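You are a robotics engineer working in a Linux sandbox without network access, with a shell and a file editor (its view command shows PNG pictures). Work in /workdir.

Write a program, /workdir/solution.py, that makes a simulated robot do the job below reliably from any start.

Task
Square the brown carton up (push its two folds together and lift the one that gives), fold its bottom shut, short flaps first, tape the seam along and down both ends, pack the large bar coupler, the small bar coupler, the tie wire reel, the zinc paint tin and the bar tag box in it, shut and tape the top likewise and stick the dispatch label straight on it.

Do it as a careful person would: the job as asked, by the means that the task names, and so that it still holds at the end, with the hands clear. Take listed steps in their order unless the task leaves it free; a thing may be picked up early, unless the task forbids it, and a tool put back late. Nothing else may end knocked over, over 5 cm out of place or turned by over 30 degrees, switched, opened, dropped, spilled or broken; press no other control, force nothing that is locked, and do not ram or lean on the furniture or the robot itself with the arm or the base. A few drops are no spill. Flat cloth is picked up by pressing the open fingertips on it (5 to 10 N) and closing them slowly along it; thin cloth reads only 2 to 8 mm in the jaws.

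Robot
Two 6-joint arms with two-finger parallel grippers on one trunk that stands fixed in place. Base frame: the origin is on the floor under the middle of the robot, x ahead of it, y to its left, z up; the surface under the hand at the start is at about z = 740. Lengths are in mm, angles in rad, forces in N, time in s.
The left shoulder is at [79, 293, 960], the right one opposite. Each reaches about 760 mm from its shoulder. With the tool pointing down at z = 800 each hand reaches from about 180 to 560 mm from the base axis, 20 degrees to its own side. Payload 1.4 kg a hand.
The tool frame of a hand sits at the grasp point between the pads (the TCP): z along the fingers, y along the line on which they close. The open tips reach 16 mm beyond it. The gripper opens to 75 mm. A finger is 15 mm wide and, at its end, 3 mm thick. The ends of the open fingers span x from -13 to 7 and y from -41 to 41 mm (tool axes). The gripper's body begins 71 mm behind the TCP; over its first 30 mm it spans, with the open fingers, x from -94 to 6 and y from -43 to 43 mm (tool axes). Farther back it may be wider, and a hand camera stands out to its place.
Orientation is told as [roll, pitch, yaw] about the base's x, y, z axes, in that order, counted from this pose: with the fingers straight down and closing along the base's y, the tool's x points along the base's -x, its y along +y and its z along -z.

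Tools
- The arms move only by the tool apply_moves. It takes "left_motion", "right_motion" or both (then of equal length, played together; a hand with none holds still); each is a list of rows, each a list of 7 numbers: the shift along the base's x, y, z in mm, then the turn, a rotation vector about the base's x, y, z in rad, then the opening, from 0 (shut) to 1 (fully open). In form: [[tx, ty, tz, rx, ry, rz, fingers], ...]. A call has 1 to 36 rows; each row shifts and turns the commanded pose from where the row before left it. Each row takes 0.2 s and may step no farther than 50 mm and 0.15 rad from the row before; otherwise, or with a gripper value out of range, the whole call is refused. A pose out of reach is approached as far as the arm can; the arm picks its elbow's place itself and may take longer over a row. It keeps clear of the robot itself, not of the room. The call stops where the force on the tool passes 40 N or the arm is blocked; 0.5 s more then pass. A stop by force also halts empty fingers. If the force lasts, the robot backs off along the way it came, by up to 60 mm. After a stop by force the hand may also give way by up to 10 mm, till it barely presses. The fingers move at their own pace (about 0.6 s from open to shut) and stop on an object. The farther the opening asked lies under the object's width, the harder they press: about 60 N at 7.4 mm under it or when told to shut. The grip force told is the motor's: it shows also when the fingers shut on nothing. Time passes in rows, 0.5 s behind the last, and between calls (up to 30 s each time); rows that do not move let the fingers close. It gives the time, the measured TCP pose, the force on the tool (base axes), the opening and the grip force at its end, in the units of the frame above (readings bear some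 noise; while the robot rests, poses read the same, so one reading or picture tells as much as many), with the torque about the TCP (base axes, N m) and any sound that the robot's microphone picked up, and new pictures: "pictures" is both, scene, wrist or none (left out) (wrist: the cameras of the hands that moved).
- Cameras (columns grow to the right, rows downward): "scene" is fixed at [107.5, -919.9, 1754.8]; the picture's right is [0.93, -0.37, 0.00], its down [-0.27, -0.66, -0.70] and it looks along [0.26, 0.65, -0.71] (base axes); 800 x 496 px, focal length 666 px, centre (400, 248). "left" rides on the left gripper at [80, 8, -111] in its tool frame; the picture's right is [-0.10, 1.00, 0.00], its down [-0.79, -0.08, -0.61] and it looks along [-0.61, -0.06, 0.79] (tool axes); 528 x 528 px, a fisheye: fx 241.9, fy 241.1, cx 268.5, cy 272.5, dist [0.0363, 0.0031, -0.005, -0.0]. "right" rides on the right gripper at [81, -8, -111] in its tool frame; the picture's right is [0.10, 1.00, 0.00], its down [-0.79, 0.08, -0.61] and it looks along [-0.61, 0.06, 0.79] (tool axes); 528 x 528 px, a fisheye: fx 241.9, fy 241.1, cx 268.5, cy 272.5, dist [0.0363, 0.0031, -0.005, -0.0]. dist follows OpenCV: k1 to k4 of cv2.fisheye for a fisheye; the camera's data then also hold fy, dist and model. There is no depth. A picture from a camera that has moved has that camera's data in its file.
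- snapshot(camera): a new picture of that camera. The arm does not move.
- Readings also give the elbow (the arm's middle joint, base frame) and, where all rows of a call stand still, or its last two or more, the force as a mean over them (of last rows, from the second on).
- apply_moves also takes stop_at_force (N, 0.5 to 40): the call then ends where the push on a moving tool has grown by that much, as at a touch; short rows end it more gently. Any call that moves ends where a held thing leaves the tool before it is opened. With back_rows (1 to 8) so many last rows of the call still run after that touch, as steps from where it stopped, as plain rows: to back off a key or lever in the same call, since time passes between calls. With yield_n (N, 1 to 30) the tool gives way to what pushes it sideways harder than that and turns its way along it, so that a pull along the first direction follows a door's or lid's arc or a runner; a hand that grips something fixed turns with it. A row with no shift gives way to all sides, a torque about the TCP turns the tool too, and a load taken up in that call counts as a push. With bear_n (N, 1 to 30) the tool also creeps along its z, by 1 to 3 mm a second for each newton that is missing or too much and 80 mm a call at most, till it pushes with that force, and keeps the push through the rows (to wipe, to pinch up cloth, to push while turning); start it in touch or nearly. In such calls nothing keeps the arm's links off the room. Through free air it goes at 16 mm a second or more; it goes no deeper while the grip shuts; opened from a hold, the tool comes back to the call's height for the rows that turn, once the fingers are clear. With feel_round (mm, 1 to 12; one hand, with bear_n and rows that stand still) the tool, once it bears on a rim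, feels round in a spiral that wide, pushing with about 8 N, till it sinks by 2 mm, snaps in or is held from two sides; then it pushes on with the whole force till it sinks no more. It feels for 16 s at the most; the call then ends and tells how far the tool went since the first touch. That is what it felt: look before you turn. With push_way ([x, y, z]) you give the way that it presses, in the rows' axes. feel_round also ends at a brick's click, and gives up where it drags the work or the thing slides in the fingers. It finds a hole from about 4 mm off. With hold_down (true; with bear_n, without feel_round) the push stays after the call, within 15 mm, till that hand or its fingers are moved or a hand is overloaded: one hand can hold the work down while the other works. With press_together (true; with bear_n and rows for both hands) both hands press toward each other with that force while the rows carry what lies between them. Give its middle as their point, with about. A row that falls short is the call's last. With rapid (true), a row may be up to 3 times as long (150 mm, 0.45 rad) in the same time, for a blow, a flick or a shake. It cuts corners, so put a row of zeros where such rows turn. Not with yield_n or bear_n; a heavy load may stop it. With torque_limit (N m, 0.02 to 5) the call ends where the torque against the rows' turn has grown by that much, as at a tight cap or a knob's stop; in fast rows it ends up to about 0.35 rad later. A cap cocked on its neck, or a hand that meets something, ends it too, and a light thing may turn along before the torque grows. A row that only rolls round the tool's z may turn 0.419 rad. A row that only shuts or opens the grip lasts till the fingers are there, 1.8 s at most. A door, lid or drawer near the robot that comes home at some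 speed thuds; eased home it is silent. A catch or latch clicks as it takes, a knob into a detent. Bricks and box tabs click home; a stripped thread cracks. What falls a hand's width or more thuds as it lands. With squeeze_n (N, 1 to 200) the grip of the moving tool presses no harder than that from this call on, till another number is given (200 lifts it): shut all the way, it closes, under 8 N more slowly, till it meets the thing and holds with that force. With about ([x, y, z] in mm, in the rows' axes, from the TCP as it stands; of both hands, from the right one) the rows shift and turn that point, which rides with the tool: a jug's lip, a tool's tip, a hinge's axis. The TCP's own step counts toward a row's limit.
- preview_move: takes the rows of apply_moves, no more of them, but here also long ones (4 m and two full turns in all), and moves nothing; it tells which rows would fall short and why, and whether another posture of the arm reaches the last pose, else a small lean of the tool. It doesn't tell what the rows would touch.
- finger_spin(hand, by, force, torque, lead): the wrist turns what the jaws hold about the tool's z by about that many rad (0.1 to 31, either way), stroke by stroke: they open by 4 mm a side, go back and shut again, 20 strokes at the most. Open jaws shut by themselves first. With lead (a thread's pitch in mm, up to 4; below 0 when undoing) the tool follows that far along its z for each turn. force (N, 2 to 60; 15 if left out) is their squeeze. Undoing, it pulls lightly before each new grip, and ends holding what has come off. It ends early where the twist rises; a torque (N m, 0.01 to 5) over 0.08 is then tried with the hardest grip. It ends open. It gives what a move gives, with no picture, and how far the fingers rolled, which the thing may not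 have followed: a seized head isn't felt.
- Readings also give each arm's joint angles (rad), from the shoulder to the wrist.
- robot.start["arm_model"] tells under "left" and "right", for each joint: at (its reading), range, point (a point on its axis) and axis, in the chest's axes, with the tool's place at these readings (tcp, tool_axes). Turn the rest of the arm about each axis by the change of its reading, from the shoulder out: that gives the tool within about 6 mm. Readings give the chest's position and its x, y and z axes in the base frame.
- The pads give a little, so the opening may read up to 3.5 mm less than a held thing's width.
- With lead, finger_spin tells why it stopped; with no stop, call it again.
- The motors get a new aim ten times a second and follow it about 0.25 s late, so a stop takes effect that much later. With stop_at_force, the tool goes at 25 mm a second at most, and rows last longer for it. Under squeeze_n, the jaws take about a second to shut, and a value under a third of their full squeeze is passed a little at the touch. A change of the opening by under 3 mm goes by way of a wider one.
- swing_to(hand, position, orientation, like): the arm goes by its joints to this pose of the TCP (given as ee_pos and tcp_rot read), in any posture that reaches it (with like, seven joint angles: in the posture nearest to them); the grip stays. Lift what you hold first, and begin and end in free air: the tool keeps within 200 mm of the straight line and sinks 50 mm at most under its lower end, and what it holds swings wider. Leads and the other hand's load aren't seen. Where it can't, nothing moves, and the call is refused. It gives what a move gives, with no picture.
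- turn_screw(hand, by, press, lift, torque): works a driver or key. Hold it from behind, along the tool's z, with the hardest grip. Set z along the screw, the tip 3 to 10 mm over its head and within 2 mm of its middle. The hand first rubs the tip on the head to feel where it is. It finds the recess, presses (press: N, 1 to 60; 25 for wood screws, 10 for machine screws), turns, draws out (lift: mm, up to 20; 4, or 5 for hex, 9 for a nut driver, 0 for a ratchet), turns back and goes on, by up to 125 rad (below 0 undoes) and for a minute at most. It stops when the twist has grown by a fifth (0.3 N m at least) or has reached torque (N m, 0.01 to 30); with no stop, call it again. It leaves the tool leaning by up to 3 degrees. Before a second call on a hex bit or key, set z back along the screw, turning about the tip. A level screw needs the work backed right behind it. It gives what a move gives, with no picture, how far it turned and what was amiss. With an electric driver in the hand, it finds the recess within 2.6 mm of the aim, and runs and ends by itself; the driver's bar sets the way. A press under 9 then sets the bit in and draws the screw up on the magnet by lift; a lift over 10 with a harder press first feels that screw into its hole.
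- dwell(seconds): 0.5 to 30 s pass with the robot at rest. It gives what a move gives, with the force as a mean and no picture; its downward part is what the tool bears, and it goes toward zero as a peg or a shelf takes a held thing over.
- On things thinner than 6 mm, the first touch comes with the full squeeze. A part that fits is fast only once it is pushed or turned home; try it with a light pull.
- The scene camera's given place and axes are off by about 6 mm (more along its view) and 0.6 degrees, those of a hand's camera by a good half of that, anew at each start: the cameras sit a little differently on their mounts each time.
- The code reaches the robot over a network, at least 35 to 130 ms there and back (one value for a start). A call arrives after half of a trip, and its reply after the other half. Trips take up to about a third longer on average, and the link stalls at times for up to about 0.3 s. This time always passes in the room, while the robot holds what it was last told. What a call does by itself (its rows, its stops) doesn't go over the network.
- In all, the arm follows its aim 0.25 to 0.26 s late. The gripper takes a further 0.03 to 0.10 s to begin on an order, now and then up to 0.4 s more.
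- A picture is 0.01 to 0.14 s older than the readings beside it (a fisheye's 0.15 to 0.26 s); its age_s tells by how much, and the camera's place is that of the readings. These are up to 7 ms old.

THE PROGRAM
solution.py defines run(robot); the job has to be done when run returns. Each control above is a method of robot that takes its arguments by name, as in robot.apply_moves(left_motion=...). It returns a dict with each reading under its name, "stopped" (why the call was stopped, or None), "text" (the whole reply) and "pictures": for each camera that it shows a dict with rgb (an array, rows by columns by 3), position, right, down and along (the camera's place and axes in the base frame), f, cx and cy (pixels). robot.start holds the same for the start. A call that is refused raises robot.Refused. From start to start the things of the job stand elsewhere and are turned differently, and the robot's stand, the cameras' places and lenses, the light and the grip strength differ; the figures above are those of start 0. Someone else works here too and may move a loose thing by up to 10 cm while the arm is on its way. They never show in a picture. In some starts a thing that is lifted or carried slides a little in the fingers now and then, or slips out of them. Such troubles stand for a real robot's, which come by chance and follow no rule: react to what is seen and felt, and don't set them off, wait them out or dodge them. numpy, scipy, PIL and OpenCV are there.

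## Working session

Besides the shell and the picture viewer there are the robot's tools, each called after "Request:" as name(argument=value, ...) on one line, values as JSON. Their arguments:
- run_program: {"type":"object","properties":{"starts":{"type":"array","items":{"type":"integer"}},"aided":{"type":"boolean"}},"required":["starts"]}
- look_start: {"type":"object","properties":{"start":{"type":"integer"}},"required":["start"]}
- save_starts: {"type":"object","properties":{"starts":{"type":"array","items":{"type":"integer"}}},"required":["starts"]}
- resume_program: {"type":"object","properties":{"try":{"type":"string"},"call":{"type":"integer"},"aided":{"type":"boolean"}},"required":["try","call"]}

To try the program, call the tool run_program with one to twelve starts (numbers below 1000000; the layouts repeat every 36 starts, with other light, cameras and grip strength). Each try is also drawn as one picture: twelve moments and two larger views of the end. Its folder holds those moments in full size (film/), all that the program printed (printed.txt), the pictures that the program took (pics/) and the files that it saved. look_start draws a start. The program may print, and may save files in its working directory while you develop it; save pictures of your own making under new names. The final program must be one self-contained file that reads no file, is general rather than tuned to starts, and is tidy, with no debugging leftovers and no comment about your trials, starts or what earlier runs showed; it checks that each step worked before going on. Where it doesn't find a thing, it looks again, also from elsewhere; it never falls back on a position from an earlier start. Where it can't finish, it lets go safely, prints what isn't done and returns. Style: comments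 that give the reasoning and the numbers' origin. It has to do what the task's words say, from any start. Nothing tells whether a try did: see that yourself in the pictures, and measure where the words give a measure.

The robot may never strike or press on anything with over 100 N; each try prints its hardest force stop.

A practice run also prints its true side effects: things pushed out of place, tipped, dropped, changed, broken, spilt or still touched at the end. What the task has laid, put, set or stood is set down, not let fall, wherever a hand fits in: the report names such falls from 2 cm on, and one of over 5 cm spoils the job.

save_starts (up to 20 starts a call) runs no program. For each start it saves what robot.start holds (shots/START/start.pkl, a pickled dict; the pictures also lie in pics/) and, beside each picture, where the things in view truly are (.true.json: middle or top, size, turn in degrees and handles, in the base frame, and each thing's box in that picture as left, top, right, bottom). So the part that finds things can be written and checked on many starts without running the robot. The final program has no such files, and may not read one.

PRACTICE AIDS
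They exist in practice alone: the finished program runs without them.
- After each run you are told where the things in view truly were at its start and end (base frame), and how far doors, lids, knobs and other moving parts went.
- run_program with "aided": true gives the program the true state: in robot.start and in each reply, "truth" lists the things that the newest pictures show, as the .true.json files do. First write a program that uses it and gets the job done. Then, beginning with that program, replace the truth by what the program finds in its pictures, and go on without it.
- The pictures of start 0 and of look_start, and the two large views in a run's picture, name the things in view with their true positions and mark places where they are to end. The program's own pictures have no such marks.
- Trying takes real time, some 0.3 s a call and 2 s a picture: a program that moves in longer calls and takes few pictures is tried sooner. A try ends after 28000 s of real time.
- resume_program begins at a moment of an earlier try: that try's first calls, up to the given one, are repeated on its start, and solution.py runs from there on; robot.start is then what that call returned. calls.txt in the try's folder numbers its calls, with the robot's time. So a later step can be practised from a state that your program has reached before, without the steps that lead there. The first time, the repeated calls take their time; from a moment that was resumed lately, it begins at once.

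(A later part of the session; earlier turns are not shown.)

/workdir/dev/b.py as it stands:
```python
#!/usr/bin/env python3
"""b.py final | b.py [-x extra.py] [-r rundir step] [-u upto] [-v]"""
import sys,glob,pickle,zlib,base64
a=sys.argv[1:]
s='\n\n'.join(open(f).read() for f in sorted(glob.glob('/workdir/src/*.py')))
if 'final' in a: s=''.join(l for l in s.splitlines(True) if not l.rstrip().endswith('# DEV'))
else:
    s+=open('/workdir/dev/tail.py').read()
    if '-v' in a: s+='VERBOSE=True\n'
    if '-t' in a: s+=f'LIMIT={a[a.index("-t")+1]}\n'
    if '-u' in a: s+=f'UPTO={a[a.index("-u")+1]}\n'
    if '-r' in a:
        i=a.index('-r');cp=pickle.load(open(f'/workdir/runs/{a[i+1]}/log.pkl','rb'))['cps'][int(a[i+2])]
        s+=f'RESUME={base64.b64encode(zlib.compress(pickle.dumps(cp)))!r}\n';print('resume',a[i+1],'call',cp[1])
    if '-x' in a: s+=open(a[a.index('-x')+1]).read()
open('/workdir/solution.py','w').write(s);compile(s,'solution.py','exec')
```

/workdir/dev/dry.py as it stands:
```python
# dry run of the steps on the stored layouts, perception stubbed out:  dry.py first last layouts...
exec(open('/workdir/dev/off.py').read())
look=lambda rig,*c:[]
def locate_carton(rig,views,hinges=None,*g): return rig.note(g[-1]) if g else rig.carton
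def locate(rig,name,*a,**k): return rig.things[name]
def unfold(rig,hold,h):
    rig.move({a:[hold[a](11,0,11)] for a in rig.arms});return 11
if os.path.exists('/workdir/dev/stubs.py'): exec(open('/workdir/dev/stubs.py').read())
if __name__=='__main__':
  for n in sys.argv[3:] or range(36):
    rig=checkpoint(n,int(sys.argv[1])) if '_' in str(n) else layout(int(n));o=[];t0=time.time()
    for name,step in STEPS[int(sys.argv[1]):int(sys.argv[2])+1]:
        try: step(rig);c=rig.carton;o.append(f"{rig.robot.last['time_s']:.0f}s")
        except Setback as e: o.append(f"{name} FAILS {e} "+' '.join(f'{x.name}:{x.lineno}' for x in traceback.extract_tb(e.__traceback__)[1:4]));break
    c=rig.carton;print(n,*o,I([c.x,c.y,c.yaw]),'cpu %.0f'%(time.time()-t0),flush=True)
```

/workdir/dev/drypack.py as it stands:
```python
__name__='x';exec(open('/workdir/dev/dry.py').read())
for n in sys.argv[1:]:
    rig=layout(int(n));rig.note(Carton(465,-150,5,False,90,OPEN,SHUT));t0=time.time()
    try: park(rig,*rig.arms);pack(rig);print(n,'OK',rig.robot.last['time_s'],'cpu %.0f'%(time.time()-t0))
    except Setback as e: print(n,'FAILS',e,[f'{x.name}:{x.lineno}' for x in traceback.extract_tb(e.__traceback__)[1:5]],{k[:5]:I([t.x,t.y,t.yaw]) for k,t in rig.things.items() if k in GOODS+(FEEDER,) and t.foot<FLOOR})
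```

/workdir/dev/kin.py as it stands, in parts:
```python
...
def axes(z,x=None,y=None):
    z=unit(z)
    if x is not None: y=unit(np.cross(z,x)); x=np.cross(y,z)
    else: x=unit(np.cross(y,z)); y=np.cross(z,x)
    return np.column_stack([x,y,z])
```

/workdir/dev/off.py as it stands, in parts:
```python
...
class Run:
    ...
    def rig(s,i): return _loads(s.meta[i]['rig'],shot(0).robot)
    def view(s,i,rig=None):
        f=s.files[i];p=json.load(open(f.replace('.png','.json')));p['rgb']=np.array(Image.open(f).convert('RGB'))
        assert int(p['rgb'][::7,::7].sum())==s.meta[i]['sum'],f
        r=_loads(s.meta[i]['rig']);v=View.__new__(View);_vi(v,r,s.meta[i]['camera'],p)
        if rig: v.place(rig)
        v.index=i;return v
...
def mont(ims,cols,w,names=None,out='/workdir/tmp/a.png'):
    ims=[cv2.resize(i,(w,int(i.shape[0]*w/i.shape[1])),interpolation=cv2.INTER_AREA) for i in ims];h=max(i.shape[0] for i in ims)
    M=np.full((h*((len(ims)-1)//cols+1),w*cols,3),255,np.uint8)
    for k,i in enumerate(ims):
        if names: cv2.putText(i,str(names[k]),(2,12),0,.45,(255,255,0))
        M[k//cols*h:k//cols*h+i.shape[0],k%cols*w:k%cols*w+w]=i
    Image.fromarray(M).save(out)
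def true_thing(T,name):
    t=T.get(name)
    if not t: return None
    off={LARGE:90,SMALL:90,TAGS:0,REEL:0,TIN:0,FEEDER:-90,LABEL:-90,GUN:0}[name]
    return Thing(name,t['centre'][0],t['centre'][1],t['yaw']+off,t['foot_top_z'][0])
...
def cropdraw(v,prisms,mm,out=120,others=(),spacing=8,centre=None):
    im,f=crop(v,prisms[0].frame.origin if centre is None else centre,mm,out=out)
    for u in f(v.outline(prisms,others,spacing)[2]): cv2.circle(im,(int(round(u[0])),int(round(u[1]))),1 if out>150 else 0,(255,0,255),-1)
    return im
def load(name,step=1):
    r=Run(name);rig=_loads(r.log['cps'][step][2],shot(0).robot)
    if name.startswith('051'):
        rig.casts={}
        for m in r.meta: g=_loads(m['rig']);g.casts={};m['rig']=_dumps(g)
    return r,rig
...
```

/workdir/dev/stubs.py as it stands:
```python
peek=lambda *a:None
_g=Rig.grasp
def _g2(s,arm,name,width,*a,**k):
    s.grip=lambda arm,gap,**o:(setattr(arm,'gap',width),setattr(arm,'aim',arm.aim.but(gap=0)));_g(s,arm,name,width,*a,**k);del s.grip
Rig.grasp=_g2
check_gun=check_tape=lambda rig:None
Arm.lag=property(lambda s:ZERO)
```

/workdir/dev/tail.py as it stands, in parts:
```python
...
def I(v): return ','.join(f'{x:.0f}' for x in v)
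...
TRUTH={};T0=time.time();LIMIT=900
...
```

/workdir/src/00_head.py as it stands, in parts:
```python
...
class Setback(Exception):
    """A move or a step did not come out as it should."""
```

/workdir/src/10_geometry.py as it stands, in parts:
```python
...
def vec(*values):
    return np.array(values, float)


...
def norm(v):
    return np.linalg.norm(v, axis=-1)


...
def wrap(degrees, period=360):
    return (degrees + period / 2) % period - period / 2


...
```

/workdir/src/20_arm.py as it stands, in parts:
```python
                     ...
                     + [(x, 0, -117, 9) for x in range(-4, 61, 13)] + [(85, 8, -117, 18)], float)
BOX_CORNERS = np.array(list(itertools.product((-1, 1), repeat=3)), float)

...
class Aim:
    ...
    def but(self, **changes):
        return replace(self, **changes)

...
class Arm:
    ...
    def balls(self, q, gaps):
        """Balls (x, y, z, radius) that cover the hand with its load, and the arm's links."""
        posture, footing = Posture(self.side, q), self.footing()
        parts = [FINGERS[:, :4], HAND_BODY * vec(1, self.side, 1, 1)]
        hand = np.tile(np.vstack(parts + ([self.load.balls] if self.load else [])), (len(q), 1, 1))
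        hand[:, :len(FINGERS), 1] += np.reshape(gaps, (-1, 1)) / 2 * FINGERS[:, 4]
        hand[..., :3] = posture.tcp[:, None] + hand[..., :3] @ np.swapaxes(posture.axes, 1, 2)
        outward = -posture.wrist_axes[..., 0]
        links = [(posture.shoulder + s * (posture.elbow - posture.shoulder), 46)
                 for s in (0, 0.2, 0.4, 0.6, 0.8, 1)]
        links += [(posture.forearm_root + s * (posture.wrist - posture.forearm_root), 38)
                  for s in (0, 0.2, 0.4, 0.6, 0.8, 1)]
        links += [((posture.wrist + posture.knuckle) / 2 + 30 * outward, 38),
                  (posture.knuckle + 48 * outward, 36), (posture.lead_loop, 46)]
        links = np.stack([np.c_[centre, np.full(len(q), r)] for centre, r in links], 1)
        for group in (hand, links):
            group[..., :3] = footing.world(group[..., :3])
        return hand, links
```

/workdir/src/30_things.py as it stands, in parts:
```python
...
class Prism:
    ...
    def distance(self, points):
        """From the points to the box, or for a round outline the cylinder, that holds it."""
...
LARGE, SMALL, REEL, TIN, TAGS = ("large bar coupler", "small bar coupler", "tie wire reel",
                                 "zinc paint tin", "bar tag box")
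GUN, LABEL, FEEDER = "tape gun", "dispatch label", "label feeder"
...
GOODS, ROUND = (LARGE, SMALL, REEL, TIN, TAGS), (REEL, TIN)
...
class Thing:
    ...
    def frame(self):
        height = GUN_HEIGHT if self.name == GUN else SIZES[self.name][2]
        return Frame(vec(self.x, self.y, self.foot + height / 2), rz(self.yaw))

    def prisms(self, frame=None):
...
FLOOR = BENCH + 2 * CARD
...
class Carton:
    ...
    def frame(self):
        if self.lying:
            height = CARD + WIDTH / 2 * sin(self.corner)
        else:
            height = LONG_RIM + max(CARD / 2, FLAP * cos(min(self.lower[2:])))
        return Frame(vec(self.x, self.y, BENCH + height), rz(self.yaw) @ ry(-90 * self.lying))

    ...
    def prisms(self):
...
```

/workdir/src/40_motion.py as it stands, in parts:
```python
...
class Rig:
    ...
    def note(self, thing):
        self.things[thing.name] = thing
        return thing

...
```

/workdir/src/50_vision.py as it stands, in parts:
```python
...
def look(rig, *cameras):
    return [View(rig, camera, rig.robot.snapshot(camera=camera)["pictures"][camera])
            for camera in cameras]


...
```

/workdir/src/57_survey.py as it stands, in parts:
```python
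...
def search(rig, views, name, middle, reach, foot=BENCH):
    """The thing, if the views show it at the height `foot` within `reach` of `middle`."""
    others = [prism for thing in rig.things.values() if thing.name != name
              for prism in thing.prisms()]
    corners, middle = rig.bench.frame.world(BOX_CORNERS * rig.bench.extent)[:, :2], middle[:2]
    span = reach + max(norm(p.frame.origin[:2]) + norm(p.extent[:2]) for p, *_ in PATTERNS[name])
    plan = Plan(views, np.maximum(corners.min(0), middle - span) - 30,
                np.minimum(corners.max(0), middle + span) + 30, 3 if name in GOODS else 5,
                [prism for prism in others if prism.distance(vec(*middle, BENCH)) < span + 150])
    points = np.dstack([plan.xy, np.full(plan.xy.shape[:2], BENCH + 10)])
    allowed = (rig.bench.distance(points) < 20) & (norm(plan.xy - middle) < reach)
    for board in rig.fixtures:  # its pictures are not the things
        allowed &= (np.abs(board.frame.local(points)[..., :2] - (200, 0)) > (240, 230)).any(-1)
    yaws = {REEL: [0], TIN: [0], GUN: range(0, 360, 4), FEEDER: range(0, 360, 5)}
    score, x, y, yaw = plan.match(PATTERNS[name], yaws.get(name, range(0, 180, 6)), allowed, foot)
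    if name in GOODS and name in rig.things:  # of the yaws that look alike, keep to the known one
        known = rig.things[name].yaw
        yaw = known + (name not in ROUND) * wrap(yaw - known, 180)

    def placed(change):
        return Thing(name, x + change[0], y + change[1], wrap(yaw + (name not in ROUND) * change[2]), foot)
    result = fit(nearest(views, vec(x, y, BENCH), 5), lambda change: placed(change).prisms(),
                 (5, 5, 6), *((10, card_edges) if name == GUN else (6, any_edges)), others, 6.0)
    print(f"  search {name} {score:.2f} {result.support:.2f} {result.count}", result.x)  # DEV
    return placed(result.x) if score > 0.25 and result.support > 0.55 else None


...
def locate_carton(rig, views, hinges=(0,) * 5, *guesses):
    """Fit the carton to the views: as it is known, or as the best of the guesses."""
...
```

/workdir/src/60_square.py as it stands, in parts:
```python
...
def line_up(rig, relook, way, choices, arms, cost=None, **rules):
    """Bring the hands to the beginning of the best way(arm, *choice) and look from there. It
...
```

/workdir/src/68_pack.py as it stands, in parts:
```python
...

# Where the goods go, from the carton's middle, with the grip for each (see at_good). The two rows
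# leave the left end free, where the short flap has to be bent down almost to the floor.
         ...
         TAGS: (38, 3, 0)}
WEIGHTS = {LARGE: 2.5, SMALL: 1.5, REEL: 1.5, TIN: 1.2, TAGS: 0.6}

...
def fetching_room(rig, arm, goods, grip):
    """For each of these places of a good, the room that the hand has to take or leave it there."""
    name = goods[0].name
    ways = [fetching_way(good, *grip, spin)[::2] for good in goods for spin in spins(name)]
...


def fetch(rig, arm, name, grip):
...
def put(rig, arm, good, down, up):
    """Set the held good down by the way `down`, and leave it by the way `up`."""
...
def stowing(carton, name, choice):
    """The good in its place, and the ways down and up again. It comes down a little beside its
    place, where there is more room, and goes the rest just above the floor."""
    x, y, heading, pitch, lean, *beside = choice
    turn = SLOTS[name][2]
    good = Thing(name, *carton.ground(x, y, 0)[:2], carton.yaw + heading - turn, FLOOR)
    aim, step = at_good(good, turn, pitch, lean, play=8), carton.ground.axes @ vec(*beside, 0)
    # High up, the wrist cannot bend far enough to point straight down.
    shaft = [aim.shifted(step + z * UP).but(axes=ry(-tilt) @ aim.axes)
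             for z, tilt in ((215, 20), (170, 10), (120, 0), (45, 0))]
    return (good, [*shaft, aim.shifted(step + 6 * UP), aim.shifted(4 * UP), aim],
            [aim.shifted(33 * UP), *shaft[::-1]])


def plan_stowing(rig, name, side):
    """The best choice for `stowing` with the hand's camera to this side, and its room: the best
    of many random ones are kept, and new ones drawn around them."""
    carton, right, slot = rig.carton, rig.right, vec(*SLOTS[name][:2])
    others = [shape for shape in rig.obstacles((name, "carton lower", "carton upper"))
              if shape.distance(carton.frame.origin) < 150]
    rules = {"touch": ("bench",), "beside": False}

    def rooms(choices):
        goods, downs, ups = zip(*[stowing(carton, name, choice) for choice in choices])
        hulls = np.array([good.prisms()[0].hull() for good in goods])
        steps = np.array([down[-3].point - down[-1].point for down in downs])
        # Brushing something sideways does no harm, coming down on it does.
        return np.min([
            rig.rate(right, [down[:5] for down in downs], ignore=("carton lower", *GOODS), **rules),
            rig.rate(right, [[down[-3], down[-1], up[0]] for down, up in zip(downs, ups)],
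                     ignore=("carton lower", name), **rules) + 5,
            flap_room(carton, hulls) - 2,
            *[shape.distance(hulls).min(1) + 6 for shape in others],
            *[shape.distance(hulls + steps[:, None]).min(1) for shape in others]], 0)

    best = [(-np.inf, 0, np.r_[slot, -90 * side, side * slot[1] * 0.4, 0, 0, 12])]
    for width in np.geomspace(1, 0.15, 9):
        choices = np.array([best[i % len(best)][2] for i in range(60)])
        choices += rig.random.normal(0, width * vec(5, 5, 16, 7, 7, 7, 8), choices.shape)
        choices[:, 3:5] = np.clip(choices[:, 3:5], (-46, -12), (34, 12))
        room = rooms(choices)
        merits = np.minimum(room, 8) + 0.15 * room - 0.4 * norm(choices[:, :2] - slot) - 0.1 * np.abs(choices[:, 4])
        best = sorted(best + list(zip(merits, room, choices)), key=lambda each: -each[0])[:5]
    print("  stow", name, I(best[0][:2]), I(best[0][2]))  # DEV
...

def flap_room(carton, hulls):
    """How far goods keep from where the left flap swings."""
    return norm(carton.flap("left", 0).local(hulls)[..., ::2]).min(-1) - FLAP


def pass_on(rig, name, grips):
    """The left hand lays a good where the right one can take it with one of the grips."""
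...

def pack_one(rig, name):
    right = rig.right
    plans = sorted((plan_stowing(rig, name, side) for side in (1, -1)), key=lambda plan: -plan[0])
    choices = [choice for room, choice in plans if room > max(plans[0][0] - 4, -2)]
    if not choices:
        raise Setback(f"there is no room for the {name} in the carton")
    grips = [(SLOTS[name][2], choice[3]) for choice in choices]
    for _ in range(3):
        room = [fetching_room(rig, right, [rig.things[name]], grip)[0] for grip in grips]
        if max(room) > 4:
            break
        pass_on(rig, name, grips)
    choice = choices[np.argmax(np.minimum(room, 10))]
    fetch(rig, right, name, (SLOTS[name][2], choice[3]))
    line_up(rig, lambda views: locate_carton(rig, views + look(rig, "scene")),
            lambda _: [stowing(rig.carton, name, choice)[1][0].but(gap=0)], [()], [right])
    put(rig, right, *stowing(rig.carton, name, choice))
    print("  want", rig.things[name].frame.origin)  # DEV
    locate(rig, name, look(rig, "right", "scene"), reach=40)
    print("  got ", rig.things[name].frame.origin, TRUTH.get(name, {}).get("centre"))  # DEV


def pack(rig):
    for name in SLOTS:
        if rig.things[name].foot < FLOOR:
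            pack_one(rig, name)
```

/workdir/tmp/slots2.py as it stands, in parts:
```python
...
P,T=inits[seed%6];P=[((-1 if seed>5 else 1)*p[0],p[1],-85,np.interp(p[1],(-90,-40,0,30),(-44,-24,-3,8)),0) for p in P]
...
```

View /workdir/tmp/a.png

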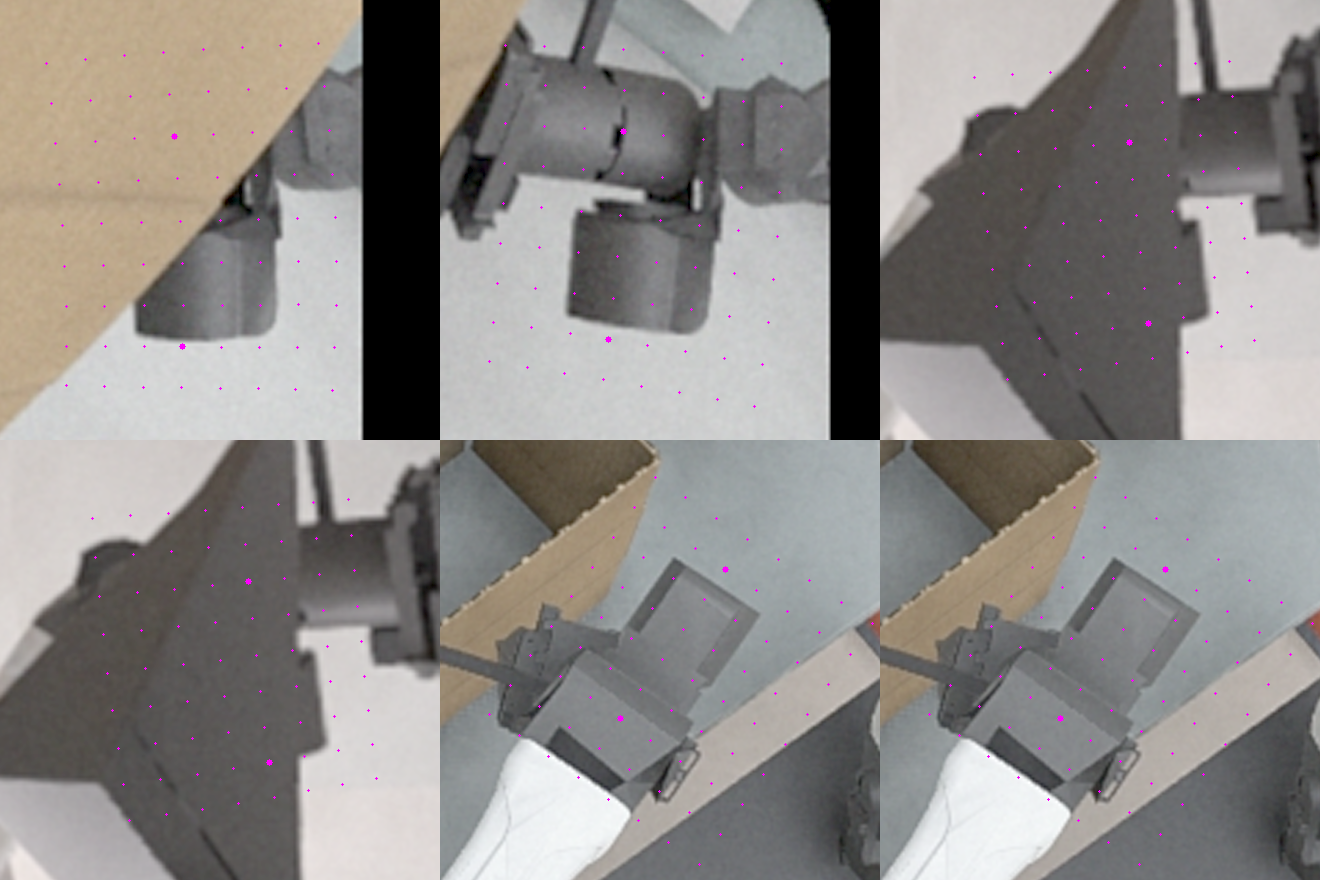

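```bash
cd /workdir; python3 - <<'E'
p='src/20_arm.py';s=open(p).read()
s=s.replace("""        outward = -posture.wrist_axes[..., 0]
""","")
s=s.replace("""        links += [((posture.wrist + posture.knuckle) / 2 + 30 * outward, 38),
                  (posture.knuckle + 48 * outward, 36), (posture.lead_loop, 46)]
""","""        links += [(posture.knuckle + posture.wrist_axes @ ball[:3], ball[3]) for ball in WRIST_MOTOR]
        links += [(posture.lead_loop, 46)]
""")
s=s.replace("BOX_CORNERS =","""# The motor that stands out from the wrist, from the knuckle and in the wrist's axes.
WRIST_MOTOR = np.array([(-15, 0, -45, 36), (-62, 0, -8, 37), (-77, 0, 15, 18), (-77, 14, 3, 18),
                        (-77, -14, 3, 18)], float)
BOX_CORNERS =""")
open(p,'w').write(s)
E
cat tmp/slots2.py; echo; cat tmp/slots.py; python3 - <<'E'
import pickle,glob
m={}
for f in sorted(glob.glob('/workdir/runs/*/log.pkl')):
    try: L=pickle.load(open(f,'rb'))
    except Exception: continue
    for v in (L.get('views',[]) if isinstance(L,dict) else []):
        for n,t in (v.get('truth') or {}).items():
            if 'now' in t and t['now']<m.get(n,(0,))[0]: m[n]=(t['now'],f[14:26])
print(m)
E
grep -rhoE "flap[^;]{0,80} -[0-9.]+ to" runs/*/*.txt | sort | uniq | head; ls runs/020*/ | head -20
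```

```text
exec(open('/workdir/dev/off.py').read())
seed=int(sys.argv[1]);rng=np.random.default_rng(seed)
rig=layout(2);R=rig.right;c=Carton(465,-140,5,False,90,OPEN,SHUT);rig.things={'carton':c};rig.fixtures=[]
ORDER=(LARGE,SMALL,REEL,TIN,TAGS)
def good(n,p,t): w=c.ground(p[0],p[1],0);return Thing(n,w[0],w[1],c.yaw+p[2]-t,FLOOR)
def way(n,p,t):
    a=at_good(good(n,p,t),t,p[3],p[4],7);d=c.ground.axes@vec(p[5],p[6],0);return [[a,a.shifted(35*UP)],[a.shifted(d+h*UP) for h in (0,25,50,80,120,170)]]
def pts(g):
    p=g.prisms()[0];o=p.outline;o=np.vstack([o+s*(np.roll(o,1,0)-o) for s in ((0,) if len(o)>8 else (0,.25,.5,.75))])
    return p.frame.world(np.vstack([np.c_[o,np.full(len(o),z)] for z in (-p.half,0,p.half)]))
walls=[p for p in c.prisms() if 'wall' in p.name]
class It:
    def __init__(s,n,p,t,own):
        s.n,s.p,s.t=n,p,t;g=good(n,p,t);s.prism=g.prisms()[0];s.pts=pts(g);a=way(n,p,t)[0][0]
        s.b=R.balls(R.solve([a])[0],a.gap)[0][0];l=c.frame.local(s.pts)
        s.d=c.ground.axes@vec(p[5],p[6],0);s.own=[own[0]+4,own[1],(np.hypot(l[:,1]-121.75,l[:,2]-SHORT_RIM)-FLAP).min()-2,min(w.distance(s.pts).min() for w in walls)+6,min(w.distance(s.pts+s.d).min() for w in walls)]
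def pair(a,b): return [x for d,k in((0,7),(b.d,0)) for x in (min(a.prism.distance(b.pts+d).min(),b.prism.distance(a.pts-d).min())+k,(a.prism.distance(b.b[:,:3]+d)-b.b[:,3]+7*(np.arange(len(b.b))<24)).min())]
def terms(S): return np.array([x for s in S for x in s.own]+[x for i,a in enumerate(S) for b in S[i+1:] for x in pair(a,b)])
def score(S): return -2*np.log(np.exp(-np.maximum(terms(S),-200)/2).sum())-0.03*sum(abs(s.p[4]) for s in S)-0.01*sum(abs(s.p[3]) for s in S)
def mk(n,P,t):
    P=np.array(P,float);P[:,4]=np.clip(P[:,4],-12,12);P[:,3]=np.clip(P[:,3],-45,36)
    o=rig.rate(R,[w for p in P for w in way(n,p,t)],ignore=('carton lower',),touch=('bench',),beside=False).reshape(-1,2)
    return [It(n,p,t,x) for p,x in zip(P,o) if min(x)>-60 or len(P)==1]
inits=[([(33,-55,90,22,0),(-32,-82,90,30,0),(-30,-30,90,10,0),(-30,28,90,-5,0),(33,18,90,0,0)],(90,90,0,0,0)),
([(36,-70,90,28,0),(-32,-82,90,30,0),(-30,-30,90,10,0),(-30,28,90,-5,0),(33,18,90,0,0)],(0,90,0,0,0)),
([(-36,-70,90,28,0),(32,-82,90,30,0),(30,-30,90,10,0),(30,28,90,-5,0),(-33,18,90,0,0)],(0,90,0,0,0)),
([(-30,-85,90,30,0),(36,-82,90,30,0),(30,-25,90,10,0),(-30,-35,90,10,0),(0,30,120,0,0)],(90,90,0,0,0)),
([(-30,-85,90,30,0),(42,20,90,0,0),(32,-45,90,15,0),(-30,-35,90,10,0),(-20,30,120,0,0)],(90,0,0,0,0)),
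([(-40,-65,90,25,0),(42,-80,90,30,0),(30,28,90,0,0),(32,-35,90,10,0),(-35,15,90,0,0)],(0,90,0,0,0))]
P,T=inits[seed%6];P=[((-1 if seed>5 else 1)*p[0],p[1],-85,np.interp(p[1],(-90,-40,0,30),(-44,-24,-3,8)),0) for p in P]
S=[mk(n,[p+(0,10)],t)[0] for n,p,t in zip(ORDER,P,T)];best=score(S)
for w in np.geomspace(1,.15,70):
    for i in range(5):
        for x in mk(ORDER[i],S[i].p+rng.normal(0,w*vec(7,7,12,5,5,4,5),(30,7))*(rng.random((30,7))<.6),T[i]):
            N=S[:i]+[x]+S[i+1:];v=score(N)
            if v>best: S,best=N,v
print(seed,'score %.1f min %.1f'%(best,terms(S).min()))
for s in S: print('  ',s.n[:5],s.t,I(s.p),'|',I(s.own))

exec(open('/workdir/dev/off.py').read())
seed=int(sys.argv[1]);rng=np.random.default_rng(seed)
rig=layout(2);R=rig.right;c=Carton(465,-140,5,False,90,OPEN,SHUT);rig.things={'carton':c};rig.fixtures=[]
ORDER=(LARGE,SMALL,REEL,TIN,TAGS)
def good(n,p,t): w=c.ground(p[0],p[1],0);return Thing(n,w[0],w[1],c.yaw+p[2]-t,FLOOR)
def way(n,p,t):
    a=at_good(good(n,p,t),t,p[3],p[4],7);d=c.ground.axes@vec(p[5],p[6],0);return [[a,a.shifted(35*UP)],[a.shifted(d+h*UP) for h in (0,25,50,80,120,170)]]
def pts(g):
    p=g.prisms()[0];o=p.outline;o=np.vstack([o+s*(np.roll(o,1,0)-o) for s in ((0,) if len(o)>8 else (0,.25,.5,.75))])
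    return p.frame.world(np.vstack([np.c_[o,np.full(len(o),z)] for z in (-p.half,0,p.half)]))
walls=[p for p in c.prisms() if 'wall' in p.name]
class It:
    def __init__(s,n,p,t,own):
        s.n,s.p,s.t=n,p,t;g=good(n,p,t);s.prism=g.prisms()[0];s.pts=pts(g);a=way(n,p,t)[0][0]
        s.b=R.balls(R.solve([a])[0],a.gap)[0][0];l=c.frame.local(s.pts)
        s.d=c.ground.axes@vec(p[5],p[6],0);s.own=[own[0]+4,own[1],(np.hypot(l[:,1]-121.75,l[:,2]-SHORT_RIM)-FLAP).min()-2,min(w.distance(s.pts).min() for w in walls)+6,min(w.distance(s.pts+s.d).min() for w in walls)]
def pair(a,b): return [x for d,k in((0,7),(b.d,0)) for x in (min(a.prism.distance(b.pts+d).min(),b.prism.distance(a.pts-d).min())+k,(a.prism.distance(b.b[:,:3]+d)-b.b[:,3]+7*(np.arange(len(b.b))<24)).min())]
def terms(S): return np.array([x for s in S for x in s.own]+[x for i,a in enumerate(S) for b in S[i+1:] for x in pair(a,b)])
def score(S): return -2*np.log(np.exp(-np.maximum(terms(S),-200)/2).sum())-0.03*sum(abs(s.p[4]) for s in S)-0.01*sum(abs(s.p[3]) for s in S)
def mk(n,P,t):
    P=np.array(P,float);P[:,4]=np.clip(P[:,4],-12,12);P[:,3]=np.clip(P[:,3],-36,36)
    o=rig.rate(R,[w for p in P for w in way(n,p,t)],ignore=('carton lower',),touch=('bench',),beside=False).reshape(-1,2)
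    return [It(n,p,t,x) for p,x in zip(P,o) if min(x)>-60 or len(P)==1]
inits=[([(33,-55,90,22,0),(-32,-82,90,30,0),(-30,-30,90,10,0),(-30,28,90,-5,0),(33,18,90,0,0)],(90,90,0,0,0)),
([(36,-70,90,28,0),(-32,-82,90,30,0),(-30,-30,90,10,0),(-30,28,90,-5,0),(33,18,90,0,0)],(0,90,0,0,0)),
([(-36,-70,90,28,0),(32,-82,90,30,0),(30,-30,90,10,0),(30,28,90,-5,0),(-33,18,90,0,0)],(0,90,0,0,0)),
([(-30,-85,90,30,0),(36,-82,90,30,0),(30,-25,90,10,0),(-30,-35,90,10,0),(0,30,120,0,0)],(90,90,0,0,0)),
([(-30,-85,90,30,0),(42,20,90,0,0),(32,-45,90,15,0),(-30,-35,90,10,0),(-20,30,120,0,0)],(90,0,0,0,0)),
([(-40,-65,90,25,0),(42,-80,90,30,0),(30,28,90,0,0),(32,-35,90,10,0),(-35,15,90,0,0)],(0,90,0,0,0))]
P,T=inits[seed]
S=[mk(n,[p+(0,10)],t)[0] for n,p,t in zip(ORDER,P,T)];best=score(S)
for w in np.geomspace(1,.15,70):
    for i in range(5):
        for x in mk(ORDER[i],S[i].p+rng.normal(0,w*vec(7,7,12,5,5,4,5),(30,7))*(rng.random((30,7))<.6),T[i]):
            N=S[:i]+[x]+S[i+1:];v=score(N)
            if v>best: S,best=N,v
print(seed,'score %.1f min %.1f'%(best,terms(S).min()))
for s in S: print('  ',s.n[:5],s.t,I(s.p),'|',I(s.own))
{'back bottom flap': (-75.6, '056_start2/l'), 'right bottom flap': (-3.0, '052_start16/'), 'front top flap': (-19.3, '056_start2/l'), 'right top flap': (-0.6, '056_start2/l'), 'front bottom flap': (-2.6, '056_start2/l'), 'back top flap': (-0.8, '059_start2/l')}
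calls.txt
film
film.png
log.pkl
out.txt
pics
printed.txt
solution.py
```

```bash
cd /workdir; python3 - <<'E'
s=open('tmp/slots2.py').read()
s=s.replace("np.clip(P[:,4],-12,12)","np.clip(P[:,4],-22,22)")
s=s.replace("P=[((-1 if seed>5 else 1)*p[0],p[1],-85,np.interp(p[1],(-90,-40,0,30),(-44,-24,-3,8)),0) for p in P]",
"P=[((-1 if seed%12>5 else 1)*p[0],*p[1:]) for p in P];P=[(*p[:4],-15*(p[0]>0)) if seed>11 else (p[0],p[1],-85,np.interp(p[1],(-90,-40,0,30),(-44,-24,-3,8)),15*(p[0]>0)) for p in P]")
s=s.replace("np.geomspace(1,.15,70)","np.geomspace(1,.15,45)")
open('tmp/slots3.py','w').write(s)
E
time (seq 0 23 | xargs -P2 -I{} sh -c 'python3 tmp/slots3.py {} > tmp/s3_{}.txt'); for f in $(grep score tmp/s3_*.txt | sort -k3 -n -r | head -7 | cut -d: -f1); do cat $f; done
```

```text
16 score 1.2 min 6.3
   large 90 -14,-97,91,36,-2,3,8 | 9,8,125,10,12
   small 0 35,24,91,-4,-15,-12,-8 | 13,17,10,41,47
   tie w 0 50,-43,129,20,-10,-10,2 | 8,13,63,13,16
   zinc  0 -20,-50,89,18,-2,4,10 | 8,9,67,45,43
   bar t 0 -19,13,90,-9,0,1,16 | 14,11,6,49,44
14 score 0.3 min 5.7
   large 0 -30,-86,89,31,-1,10,7 | 6,8,99,10,12
   small 90 48,-74,119,30,-4,-7,20 | 7,9,100,14,15
   tie w 0 25,-37,121,15,-0,-0,13 | 13,9,57,38,33
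   zinc  0 43,15,90,-7,-21,-6,11 | 10,11,8,22,22
   bar t 0 -27,9,90,-5,3,1,16 | 10,7,9,42,37
19 score 0.2 min 5.8
   large 0 -31,-85,86,30,-3,7,12 | 6,8,98,10,16
   small 90 45,-70,121,26,-1,-7,18 | 8,10,96,17,18
   tie w 0 21,-33,120,11,-1,0,19 | 12,8,54,42,36
   zinc  0 46,15,90,-7,-22,-6,12 | 8,10,8,19,20
   bar t 0 -27,6,72,-2,-0,2,12 | 8,6,8,31,27
23 score 0.1 min 5.5
   large 0 52,-83,121,33,-1,-15,15 | 9,16,96,8,17
   small 90 -22,-87,90,31,-1,4,7 | 7,8,121,24,25
   tie w 0 -23,23,90,-11,1,5,13 | 6,7,6,40,39
   zinc  0 -16,-41,93,14,-0,3,3 | 9,8,58,49,46
   bar t 0 41,3,96,-5,-15,-2,15 | 9,7,12,24,20
13 score 0.0 min 5.1
   large 0 51,-79,121,34,-0,-18,12 | 9,15,92,9,18
   small 90 -23,-83,89,30,-1,4,9 | 8,7,118,27,30
   tie w 0 -11,-38,91,13,-1,-2,9 | 10,8,58,52,44
   zinc  0 -26,15,90,-7,2,5,15 | 5,7,8,39,38
   bar t 0 44,7,98,-2,-15,-4,17 | 7,7,9,20,18
20 score -0.1 min 4.7
   large 0 51,-81,121,32,-0,-16,17 | 9,15,94,9,18
   small 90 -23,-82,90,29,-0,4,5 | 8,8,117,29,28
   tie w 0 -15,-37,91,12,-1,2,9 | 10,8,57,48,44
   zinc  0 -27,17,90,-7,3,5,10 | 5,6,6,38,37
   bar t 0 41,6,94,-3,-15,-2,17 | 9,7,11,25,21
12 score -0.7 min 4.0
   large 90 44,-84,129,29,-0,-6,10 | 10,11,101,8,12
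   small 90 -22,-78,90,27,-0,3,12 | 8,7,113,33,39
   tie w 0 -19,-34,90,11,-0,2,12 | 8,6,54,44,40
   zinc  0 -28,19,64,-11,5,1,7 | 7,4,5,38,33
   bar t 0 42,8,94,-2,-16,-1,1 | 9,6,9,24,19
real	6m26.733s
user	12m18.454s
sys	0m14.092s
```

```bash
cd /workdir; python3 - <<'E'
p='src/68_pack.py';s=open(p).read()
a=s.index('# Where the goods go');b=s.index('WEIGHTS =')
s=s[:a]+'''# Between the upright flaps the hand has little room, and the left end must stay free for the short
# flap there to be bent down. This layout leaves the most room by the shapes of hand and goods.
# For each good: the turn of the grip (see at_good) and the choice for `stowing`.
SLOTS = {LARGE: (90, vec(-14, -97, 91, 36, -2, 3, 8)), SMALL: (0, vec(35, 24, 91, -4, -15, -12, -8)),
         REEL: (0, vec(50, -43, 129, 20, -10, -10, 2)), TIN: (0, vec(-20, -50, 89, 18, -2, 4, 10)),
         TAGS: (0, vec(-19, 13, 90, -9, 0, 1, 16))}
'''+s[b:]
s=s.replace("turn = SLOTS[name][2]","turn = SLOTS[name][0]")
a=s.index('def plan_stowing');b=s.index('    others = [shape for')
s=s[:a]+'''def plan_stowing(rig, name, pitch=None):
    """Suit a good's slot to where the carton and the other goods are: the best of many random
    choices are kept, and new ones drawn around them. Once it is held, the pitch is given."""
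    carton, right, slot = rig.carton, rig.right, SLOTS[name][1]
'''+s[b:]
a=s.index('    best = [(-np.inf, 0, np.r_[slot');b=s.index('def flap_room')
s=s[:a]+'''    best = [(-np.inf, -np.inf, slot)]
    for width in (0, *np.geomspace(1, 0.2, 6)):
        choices = np.array([best[i % len(best)][2] for i in range(60 if width else 1)])
        choices += rig.random.normal(0, width * vec(3, 3, 7, 3, 3, 4, 4), choices.shape)
        room = rooms(choices)
        merits = (np.minimum(room, 8) + 0.3 * room
                  - np.abs(choices - slot) @ vec(0.4, 0.4, 0.02, 0.1, 0.1, 0, 0))
        best = sorted(best + list(zip(merits, room, choices)), key=lambda each: -each[0])[:5]
    print("  stow", name, I(best[0][:2]), I(best[0][2]))  # DEV
    if best[0][1] < -4:
        raise Setback(f"there is no room for the {name} in the carton")
    return best[0][2]


'''+s[b:]
s=s.replace("def plan_stowing(rig, name, pitch=None)","def plan_stowing(rig, name)").replace(" Once it is held, the pitch is given.","")
a=s.index('def pack_one');b=s.index('def pack(rig)')
s=s[:a]+'''def pack_one(rig, name):
    right, (turn, slot) = rig.right, SLOTS[name]
    # Held by its ends, a coupler may be set down on the next of its six flats.
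    grips = [(turn, slot[3] - 60), (turn, slot[3])][turn == 0:]
    for _ in range(3):
        room = [fetching_room(rig, right, [rig.things[name]], grip)[0] for grip in grips]
        if max(room) > 4:
            break
        pass_on(rig, name, grips)
    fetch(rig, right, name, grips[np.argmax(np.minimum(room, 10))])
    line_up(rig, lambda views: locate_carton(rig, views + look(rig, "scene")),
            lambda _: [stowing(rig.carton, name, slot)[1][0].but(gap=0)], [()], [right])
    put(rig, right, *stowing(rig.carton, name, plan_stowing(rig, name)))
    good = rig.things[name]
    found = search(rig, look(rig, "right", "scene"), name, good.frame.origin, 25, FLOOR)
    print("  want", good.frame.origin, "seen", found and found.frame.origin, "true", TRUTH.get(name, {}).get("centre"), TRUTH["inside top"]["centre"], TRUTH["inside top"]["yaw"])  # DEV


'''+s[b:]
open(p,'w').write(s)
E
echo "search=lambda *a:None;TRUTH['inside top']=dict(centre=0,yaw=0)" >> dev/stubs.py
python3 dev/drypack.py 2 | grep -v grasp; python3 dev/b.py -v -t 1500 -r 067_start2 6
```

```text
  shift large bar coupler (0, 0) 300,120,0,40
  stow large bar coupler 10,8 -13,-97,90,36,-5,5,12
  want [ 460.2 -247.7  763. ] seen None true None 0 0
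  shift small bar coupler (0, -12) 280,-60,75,37
  stow small bar coupler 11,10 35,24,91,-4,-15,-12,-8
  want [ 497.8 -123.   760. ] seen None true None 0 0
  stow tie wire reel 11,9 50,-43,129,20,-10,-10,2
  want [ 518.6 -188.5  762. ] seen None true None 0 0
  shift zinc paint tin (0, 0) 340,40,0,40
  stow zinc paint tin 9,7 -20,-50,89,18,-2,4,10
  want [ 449.4 -201.6  767. ] seen None true None 0 0
  shift bar tag box (0, -12) 280,-20,75,39
  stow bar tag box 5,5 -19,15,90,-9,-0,-2,16
  want [ 445.1 -136.7  762. ] seen None true None 0 0
2 OK 208.8 cpu 10
resume 067_start2 call 169
```

Request:
resume_program(try="067_start2", call=169, aided=true)

```text
start 2: the program ran to its end; ended at 355 s after 18 calls; force stops 0; side effects: none; picture: runs/069_start2/film.png
truly, at the start (base frame, mm): brown carton middle [410.0, -145.0, 742.0], turned -90.0 degrees; large bar coupler middle [311.0, 214.0, 756.0], turned -173.0 degrees; brown carton inside top [365.0, -145.0, 828.0], turned -90.0 degrees; small bar coupler middle [423.0, 61.0, 753.0], turned 125.0 degrees; tie wire reel middle [285.0, 31.0, 755.0], turned -175.0 degrees; zinc paint tin middle [405.0, 250.0, 760.0], turned 73.0 degrees; bar tag box middle [418.0, 147.0, 755.0], turned -172.0 degrees; dispatch label middle [555.0, 70.0, 815.0], turned -90.0 degrees; brown carton left bottom flap middle [320.0, -110.0, 749.0], turned to 0.0 degrees (shut 90.0, open 0.0); brown carton front bottom flap middle [316.0, -145.0, 742.0], turned to 0.0 degrees (shut 90.0, open 0.0); brown carton left wall middle [410.0, -110.0, 749.0], turned to 2.0 degrees (shut 90.0, open 0.0); brown carton left top flap middle [500.0, -110.0, 749.0], turned to 0.0 degrees (shut 90.0, open 0.0); brown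 carton back bottom flap middle [316.0, -315.0, 752.0], turned to 0.0 degrees (shut 90.0, open 0.0); brown carton front top flap middle [504.0, -145.0, 742.0], turned to 0.0 degrees (shut 90.0, open 0.0); brown carton back wall middle [410.0, -315.0, 752.0], turned to 178.0 degrees (shut 90.0, open 0.0); brown carton back top flap middle [504.0, -315.0, 752.0], turned to 0.0 degrees (shut 90.0, open 0.0)
truly, at the end (base frame, mm): brown carton middle [547.0, -127.0, 792.0], turned -84.0 degrees; large bar coupler middle [296.0, 121.0, 756.0], turned -105.0 degrees; brown carton inside top [461.0, -136.0, 748.0], turned -84.0 degrees; small bar coupler middle [423.0, 61.0, 753.0], turned 125.0 degrees; tie wire reel middle [285.0, 31.0, 755.0], turned -175.0 degrees; zinc paint tin middle [405.0, 250.0, 760.0], turned 73.0 degrees; bar tag box middle [418.0, 147.0, 755.0], turned -172.0 degrees; dispatch label middle [555.0, 70.0, 815.0], turned -90.0 degrees; brown carton left wall middle [448.0, -18.0, 792.0], turned to 87.7 degrees (shut 90.0, open 0.0); brown carton left top flap middle [448.0, -19.0, 882.0], turned to 1.5 degrees (shut 90.0, open 0.0); brown carton left bottom flap middle [454.0, -61.0, 746.0], turned to 90.0 degrees (shut 90.0, open 0.0); brown carton back wall middle [375.0, -152.0, 792.0], turned to 92.3 degrees (shut 90.0, open 0.0); brown carton back top flap middle [376.0, -152.0, 886.0], turned to 0.7 degrees (shut 90.0, open 0.0); label feeder middle [581.0, 70.0, 777.0], turned -90.0 degrees; brown carton back bottom flap middle [418.0, -147.0, 742.0], turned to 90.1 degrees (shut 90.0, open 0.0); brown carton front bottom flap middle [504.0, -132.0, 742.0], turned to 90.2 degrees (shut 90.0, open 0.0)
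truly, parts that move: brown carton left bottom flap turns from 90 (shut) to 0 (open) degrees: 0 at the start, 0 to 90 on the way, 90 at the end; brown carton front bottom flap turns from 90 (shut) to 0 (open) degrees: 0 at the start, 0 to 90.2 on the way, 90.2 at the end; brown carton left wall turns from 90 (shut) to 0 (open) degrees: 2 at the start, 2 to 87.7 on the way, 87.7 at the end; brown carton left top flap turns from 90 (shut) to 0 (open) degrees: 0 at the start, 0 to 1.5 on the way, 1.5 at the end; brown carton back bottom flap turns from 90 (shut) to 0 (open) degrees: 0 at the start, 0 to 90.1 on the way, 90.1 at the end; brown carton front top flap turns from 90 (shut) to 0 (open) degrees: 0 at the start, 0 to 1 on the way, 1 at the end; brown carton back wall turns from 90 (shut) to 0 (open) degrees: 178 at the start, 92.3 to 178 on the way, 92.3 at the end; brown carton back top flap turns from 90 (shut) to 0 (open) degrees: 0 at the start, 0 to 0.7 on the way, 0.7 at the end
```

```bash
cd /workdir; dev/o | cut -c1-170
```

```text
# 069_start2
== 6 pack call 169 t 321.7 pics 0 cpu 1 wall 0
  shift large bar coupler (0, 0) 300,120,165,40
  search large bar coupler 0.65 0.61 38 [-0.4  2.9 -5.1]
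 173 fetch l at 311,212,790 lag -1,1,-1 -0,-0,-0 F 1,0,1 gap 57.0
 174 fetch l at 311,211,755 lag -1,1,-1 -0,0,-0 F -1,-0,1 gap 57.0
  grasp large bar coupler 36.6 of 37
 176 fetch l at 311,212,836 lag -1,2,-0 0,0,-0 F -0,0,-3 gap 36.6
 178 put l at 299,119,791 lag -1,-1,-0 0,-0,-0 F 0,-1,-3 gap 36.6
 179 put l at 298,121,755 lag -2,1,-1 0,-0,-0 F -0,0,-1 gap 36.6
 181 put l at 300,121,836 lag -0,1,-0 0,0,-0 F 0,-0,-0 gap 56.6
  search large bar coupler 0.58 0.59 27 [-0.8 -6.9  0.1]
SETBACK the right hand has no room (-31 mm at best) ['pack:2281', 'pack_one:2269', 'fetch:2139', 'line_up:1501', 'best:666']
 184  l at 390,291,1242 lag -0,1,2 0,0,0 F 1,-0,0 gap 0.0
 184  r at 302,120,838 lag 2,-0,2 0,-0,0 F -1,0,1 gap 75.0
      truth [547.0, -127.0, 792.0] -84.0 90 bbf=90 fbf=90 lbf=90 rbf=90? btf=1 ftf=1? ltf=2 rtf=1? bw=92 lw=88 rw=88?
08:50
```

```bash
cd /workdir; cat > tmp/t.py <<'E'
exec(open('/workdir/dev/off.py').read())
ims=[]
for run,i in (('069_start2',0),('069_start2',1),('068_start2',0)):
    r=Run(run);rig=r.rig(i);v=r.view(i);print(rig.things[LARGE],true_thing(r.meta[i]['truth'],LARGE))
    t=search(rig,[v],LARGE,rig.things[LARGE].frame.origin,140);print(t);t=t or rig.things[LARGE]
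    ims+=[v.rgb.copy(),cropdraw(v,t.prisms(),70,400)]
mont(ims[::2]+ims[1::2],3,420)
E
python3 tmp/t.py
```

```text
Thing(name='large bar coupler', x=np.float64(310.23703826521864), y=np.float64(214.56499874980182), yaw=np.float64(97.44611858702717), foot=740.0) Thing(name='large bar coupler', x=311.0, y=214.0, yaw=-83.0, foot=740.0)
  search large bar coupler 0.65 0.61 38 [-0.4  2.9 -5.1]
Thing(name='large bar coupler', x=np.float64(311.5508785250437), y=np.float64(210.21440878313206), yaw=np.float64(96.93380353647274), foot=740.0)
Thing(name='large bar coupler', x=np.float64(300.0), y=np.float64(120.0), yaw=165, foot=740.0) Thing(name='large bar coupler', x=296.0, y=121.0, yaw=-15.0, foot=740.0)
  search large bar coupler 0.58 0.59 27 [-0.8 -6.9  0.1]
Thing(name='large bar coupler', x=np.float64(203.21565802587438), y=np.float64(51.80715702795135), yaw=np.float64(90.07560706701423), foot=740.0)
Thing(name='large bar coupler', x=np.float64(310.23703826521864), y=np.float64(214.56499874980182), yaw=np.float64(97.44611858702717), foot=740.0) Thing(name='large bar coupler', x=311.0, y=214.0, yaw=-83.0, foot=740.0)
  search large bar coupler 0.51 0.39 38 [-0.1  4.5  1.1]
None
```

View /workdir/tmp/a.png

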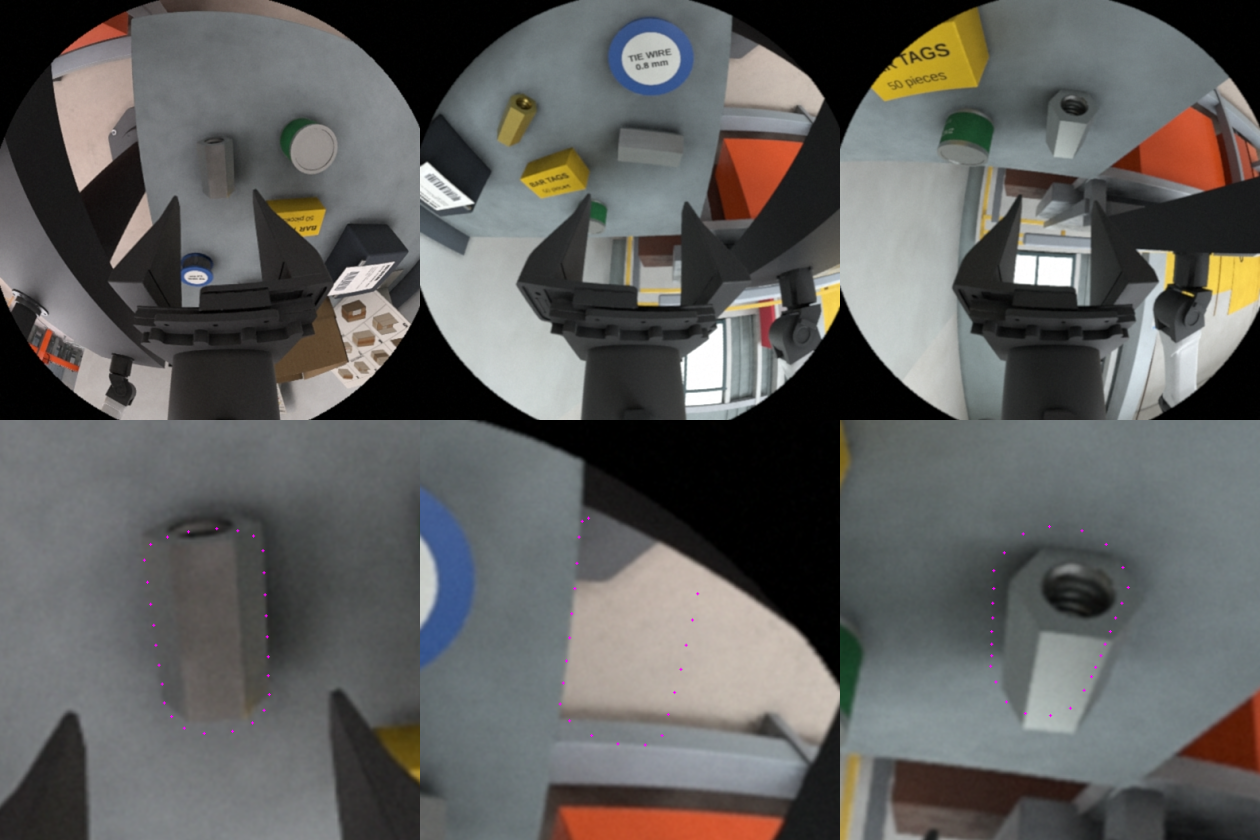

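```bash
cd /workdir; python3 - <<'E'
p='src/57_survey.py';s=open(p).read()
s=s.replace("allowed = (rig.bench.distance(points) < 20) & (norm(plan.xy - middle) < reach)",
"""overhang = 20 if name == GUN else -15  # the gun's handle may stand out over the bench's edge
    allowed = (rig.bench.distance(points) < overhang) & (norm(plan.xy - middle) < reach)""")
open(p,'w').write(s)
E
cat > dev/x_truth.py <<'E'

# use the truth when the search for a good is off by much, so that the run goes on
_locate=locate
def locate(rig,name,views,middle=None,reach=140):
    if name not in GOODS or middle is not None: return _locate(rig,name,views,middle,reach)
    k=rig.things[name];t=search(rig,views,name,k.frame.origin,reach,k.foot);T=TRUTH[name]
    yaw=T['yaw']+90*(name in(LARGE,SMALL));u=Thing(name,T['centre'][0],T['centre'][1],k.yaw+(name not in ROUND)*wrap(yaw-k.yaw,180))
    print('  err',name,t and I([t.x-u.x,t.y-u.y,wrap(t.yaw-u.yaw)]))
    return rig.note(t if t and math.hypot(t.x-u.x,t.y-u.y)<9 and abs(wrap(t.yaw-u.yaw))<8 else u)
E
python3 dev/b.py -v -t 1500 -r 067_start2 6 -x dev/x_truth.py
```

```text
resume 067_start2 call 169
```

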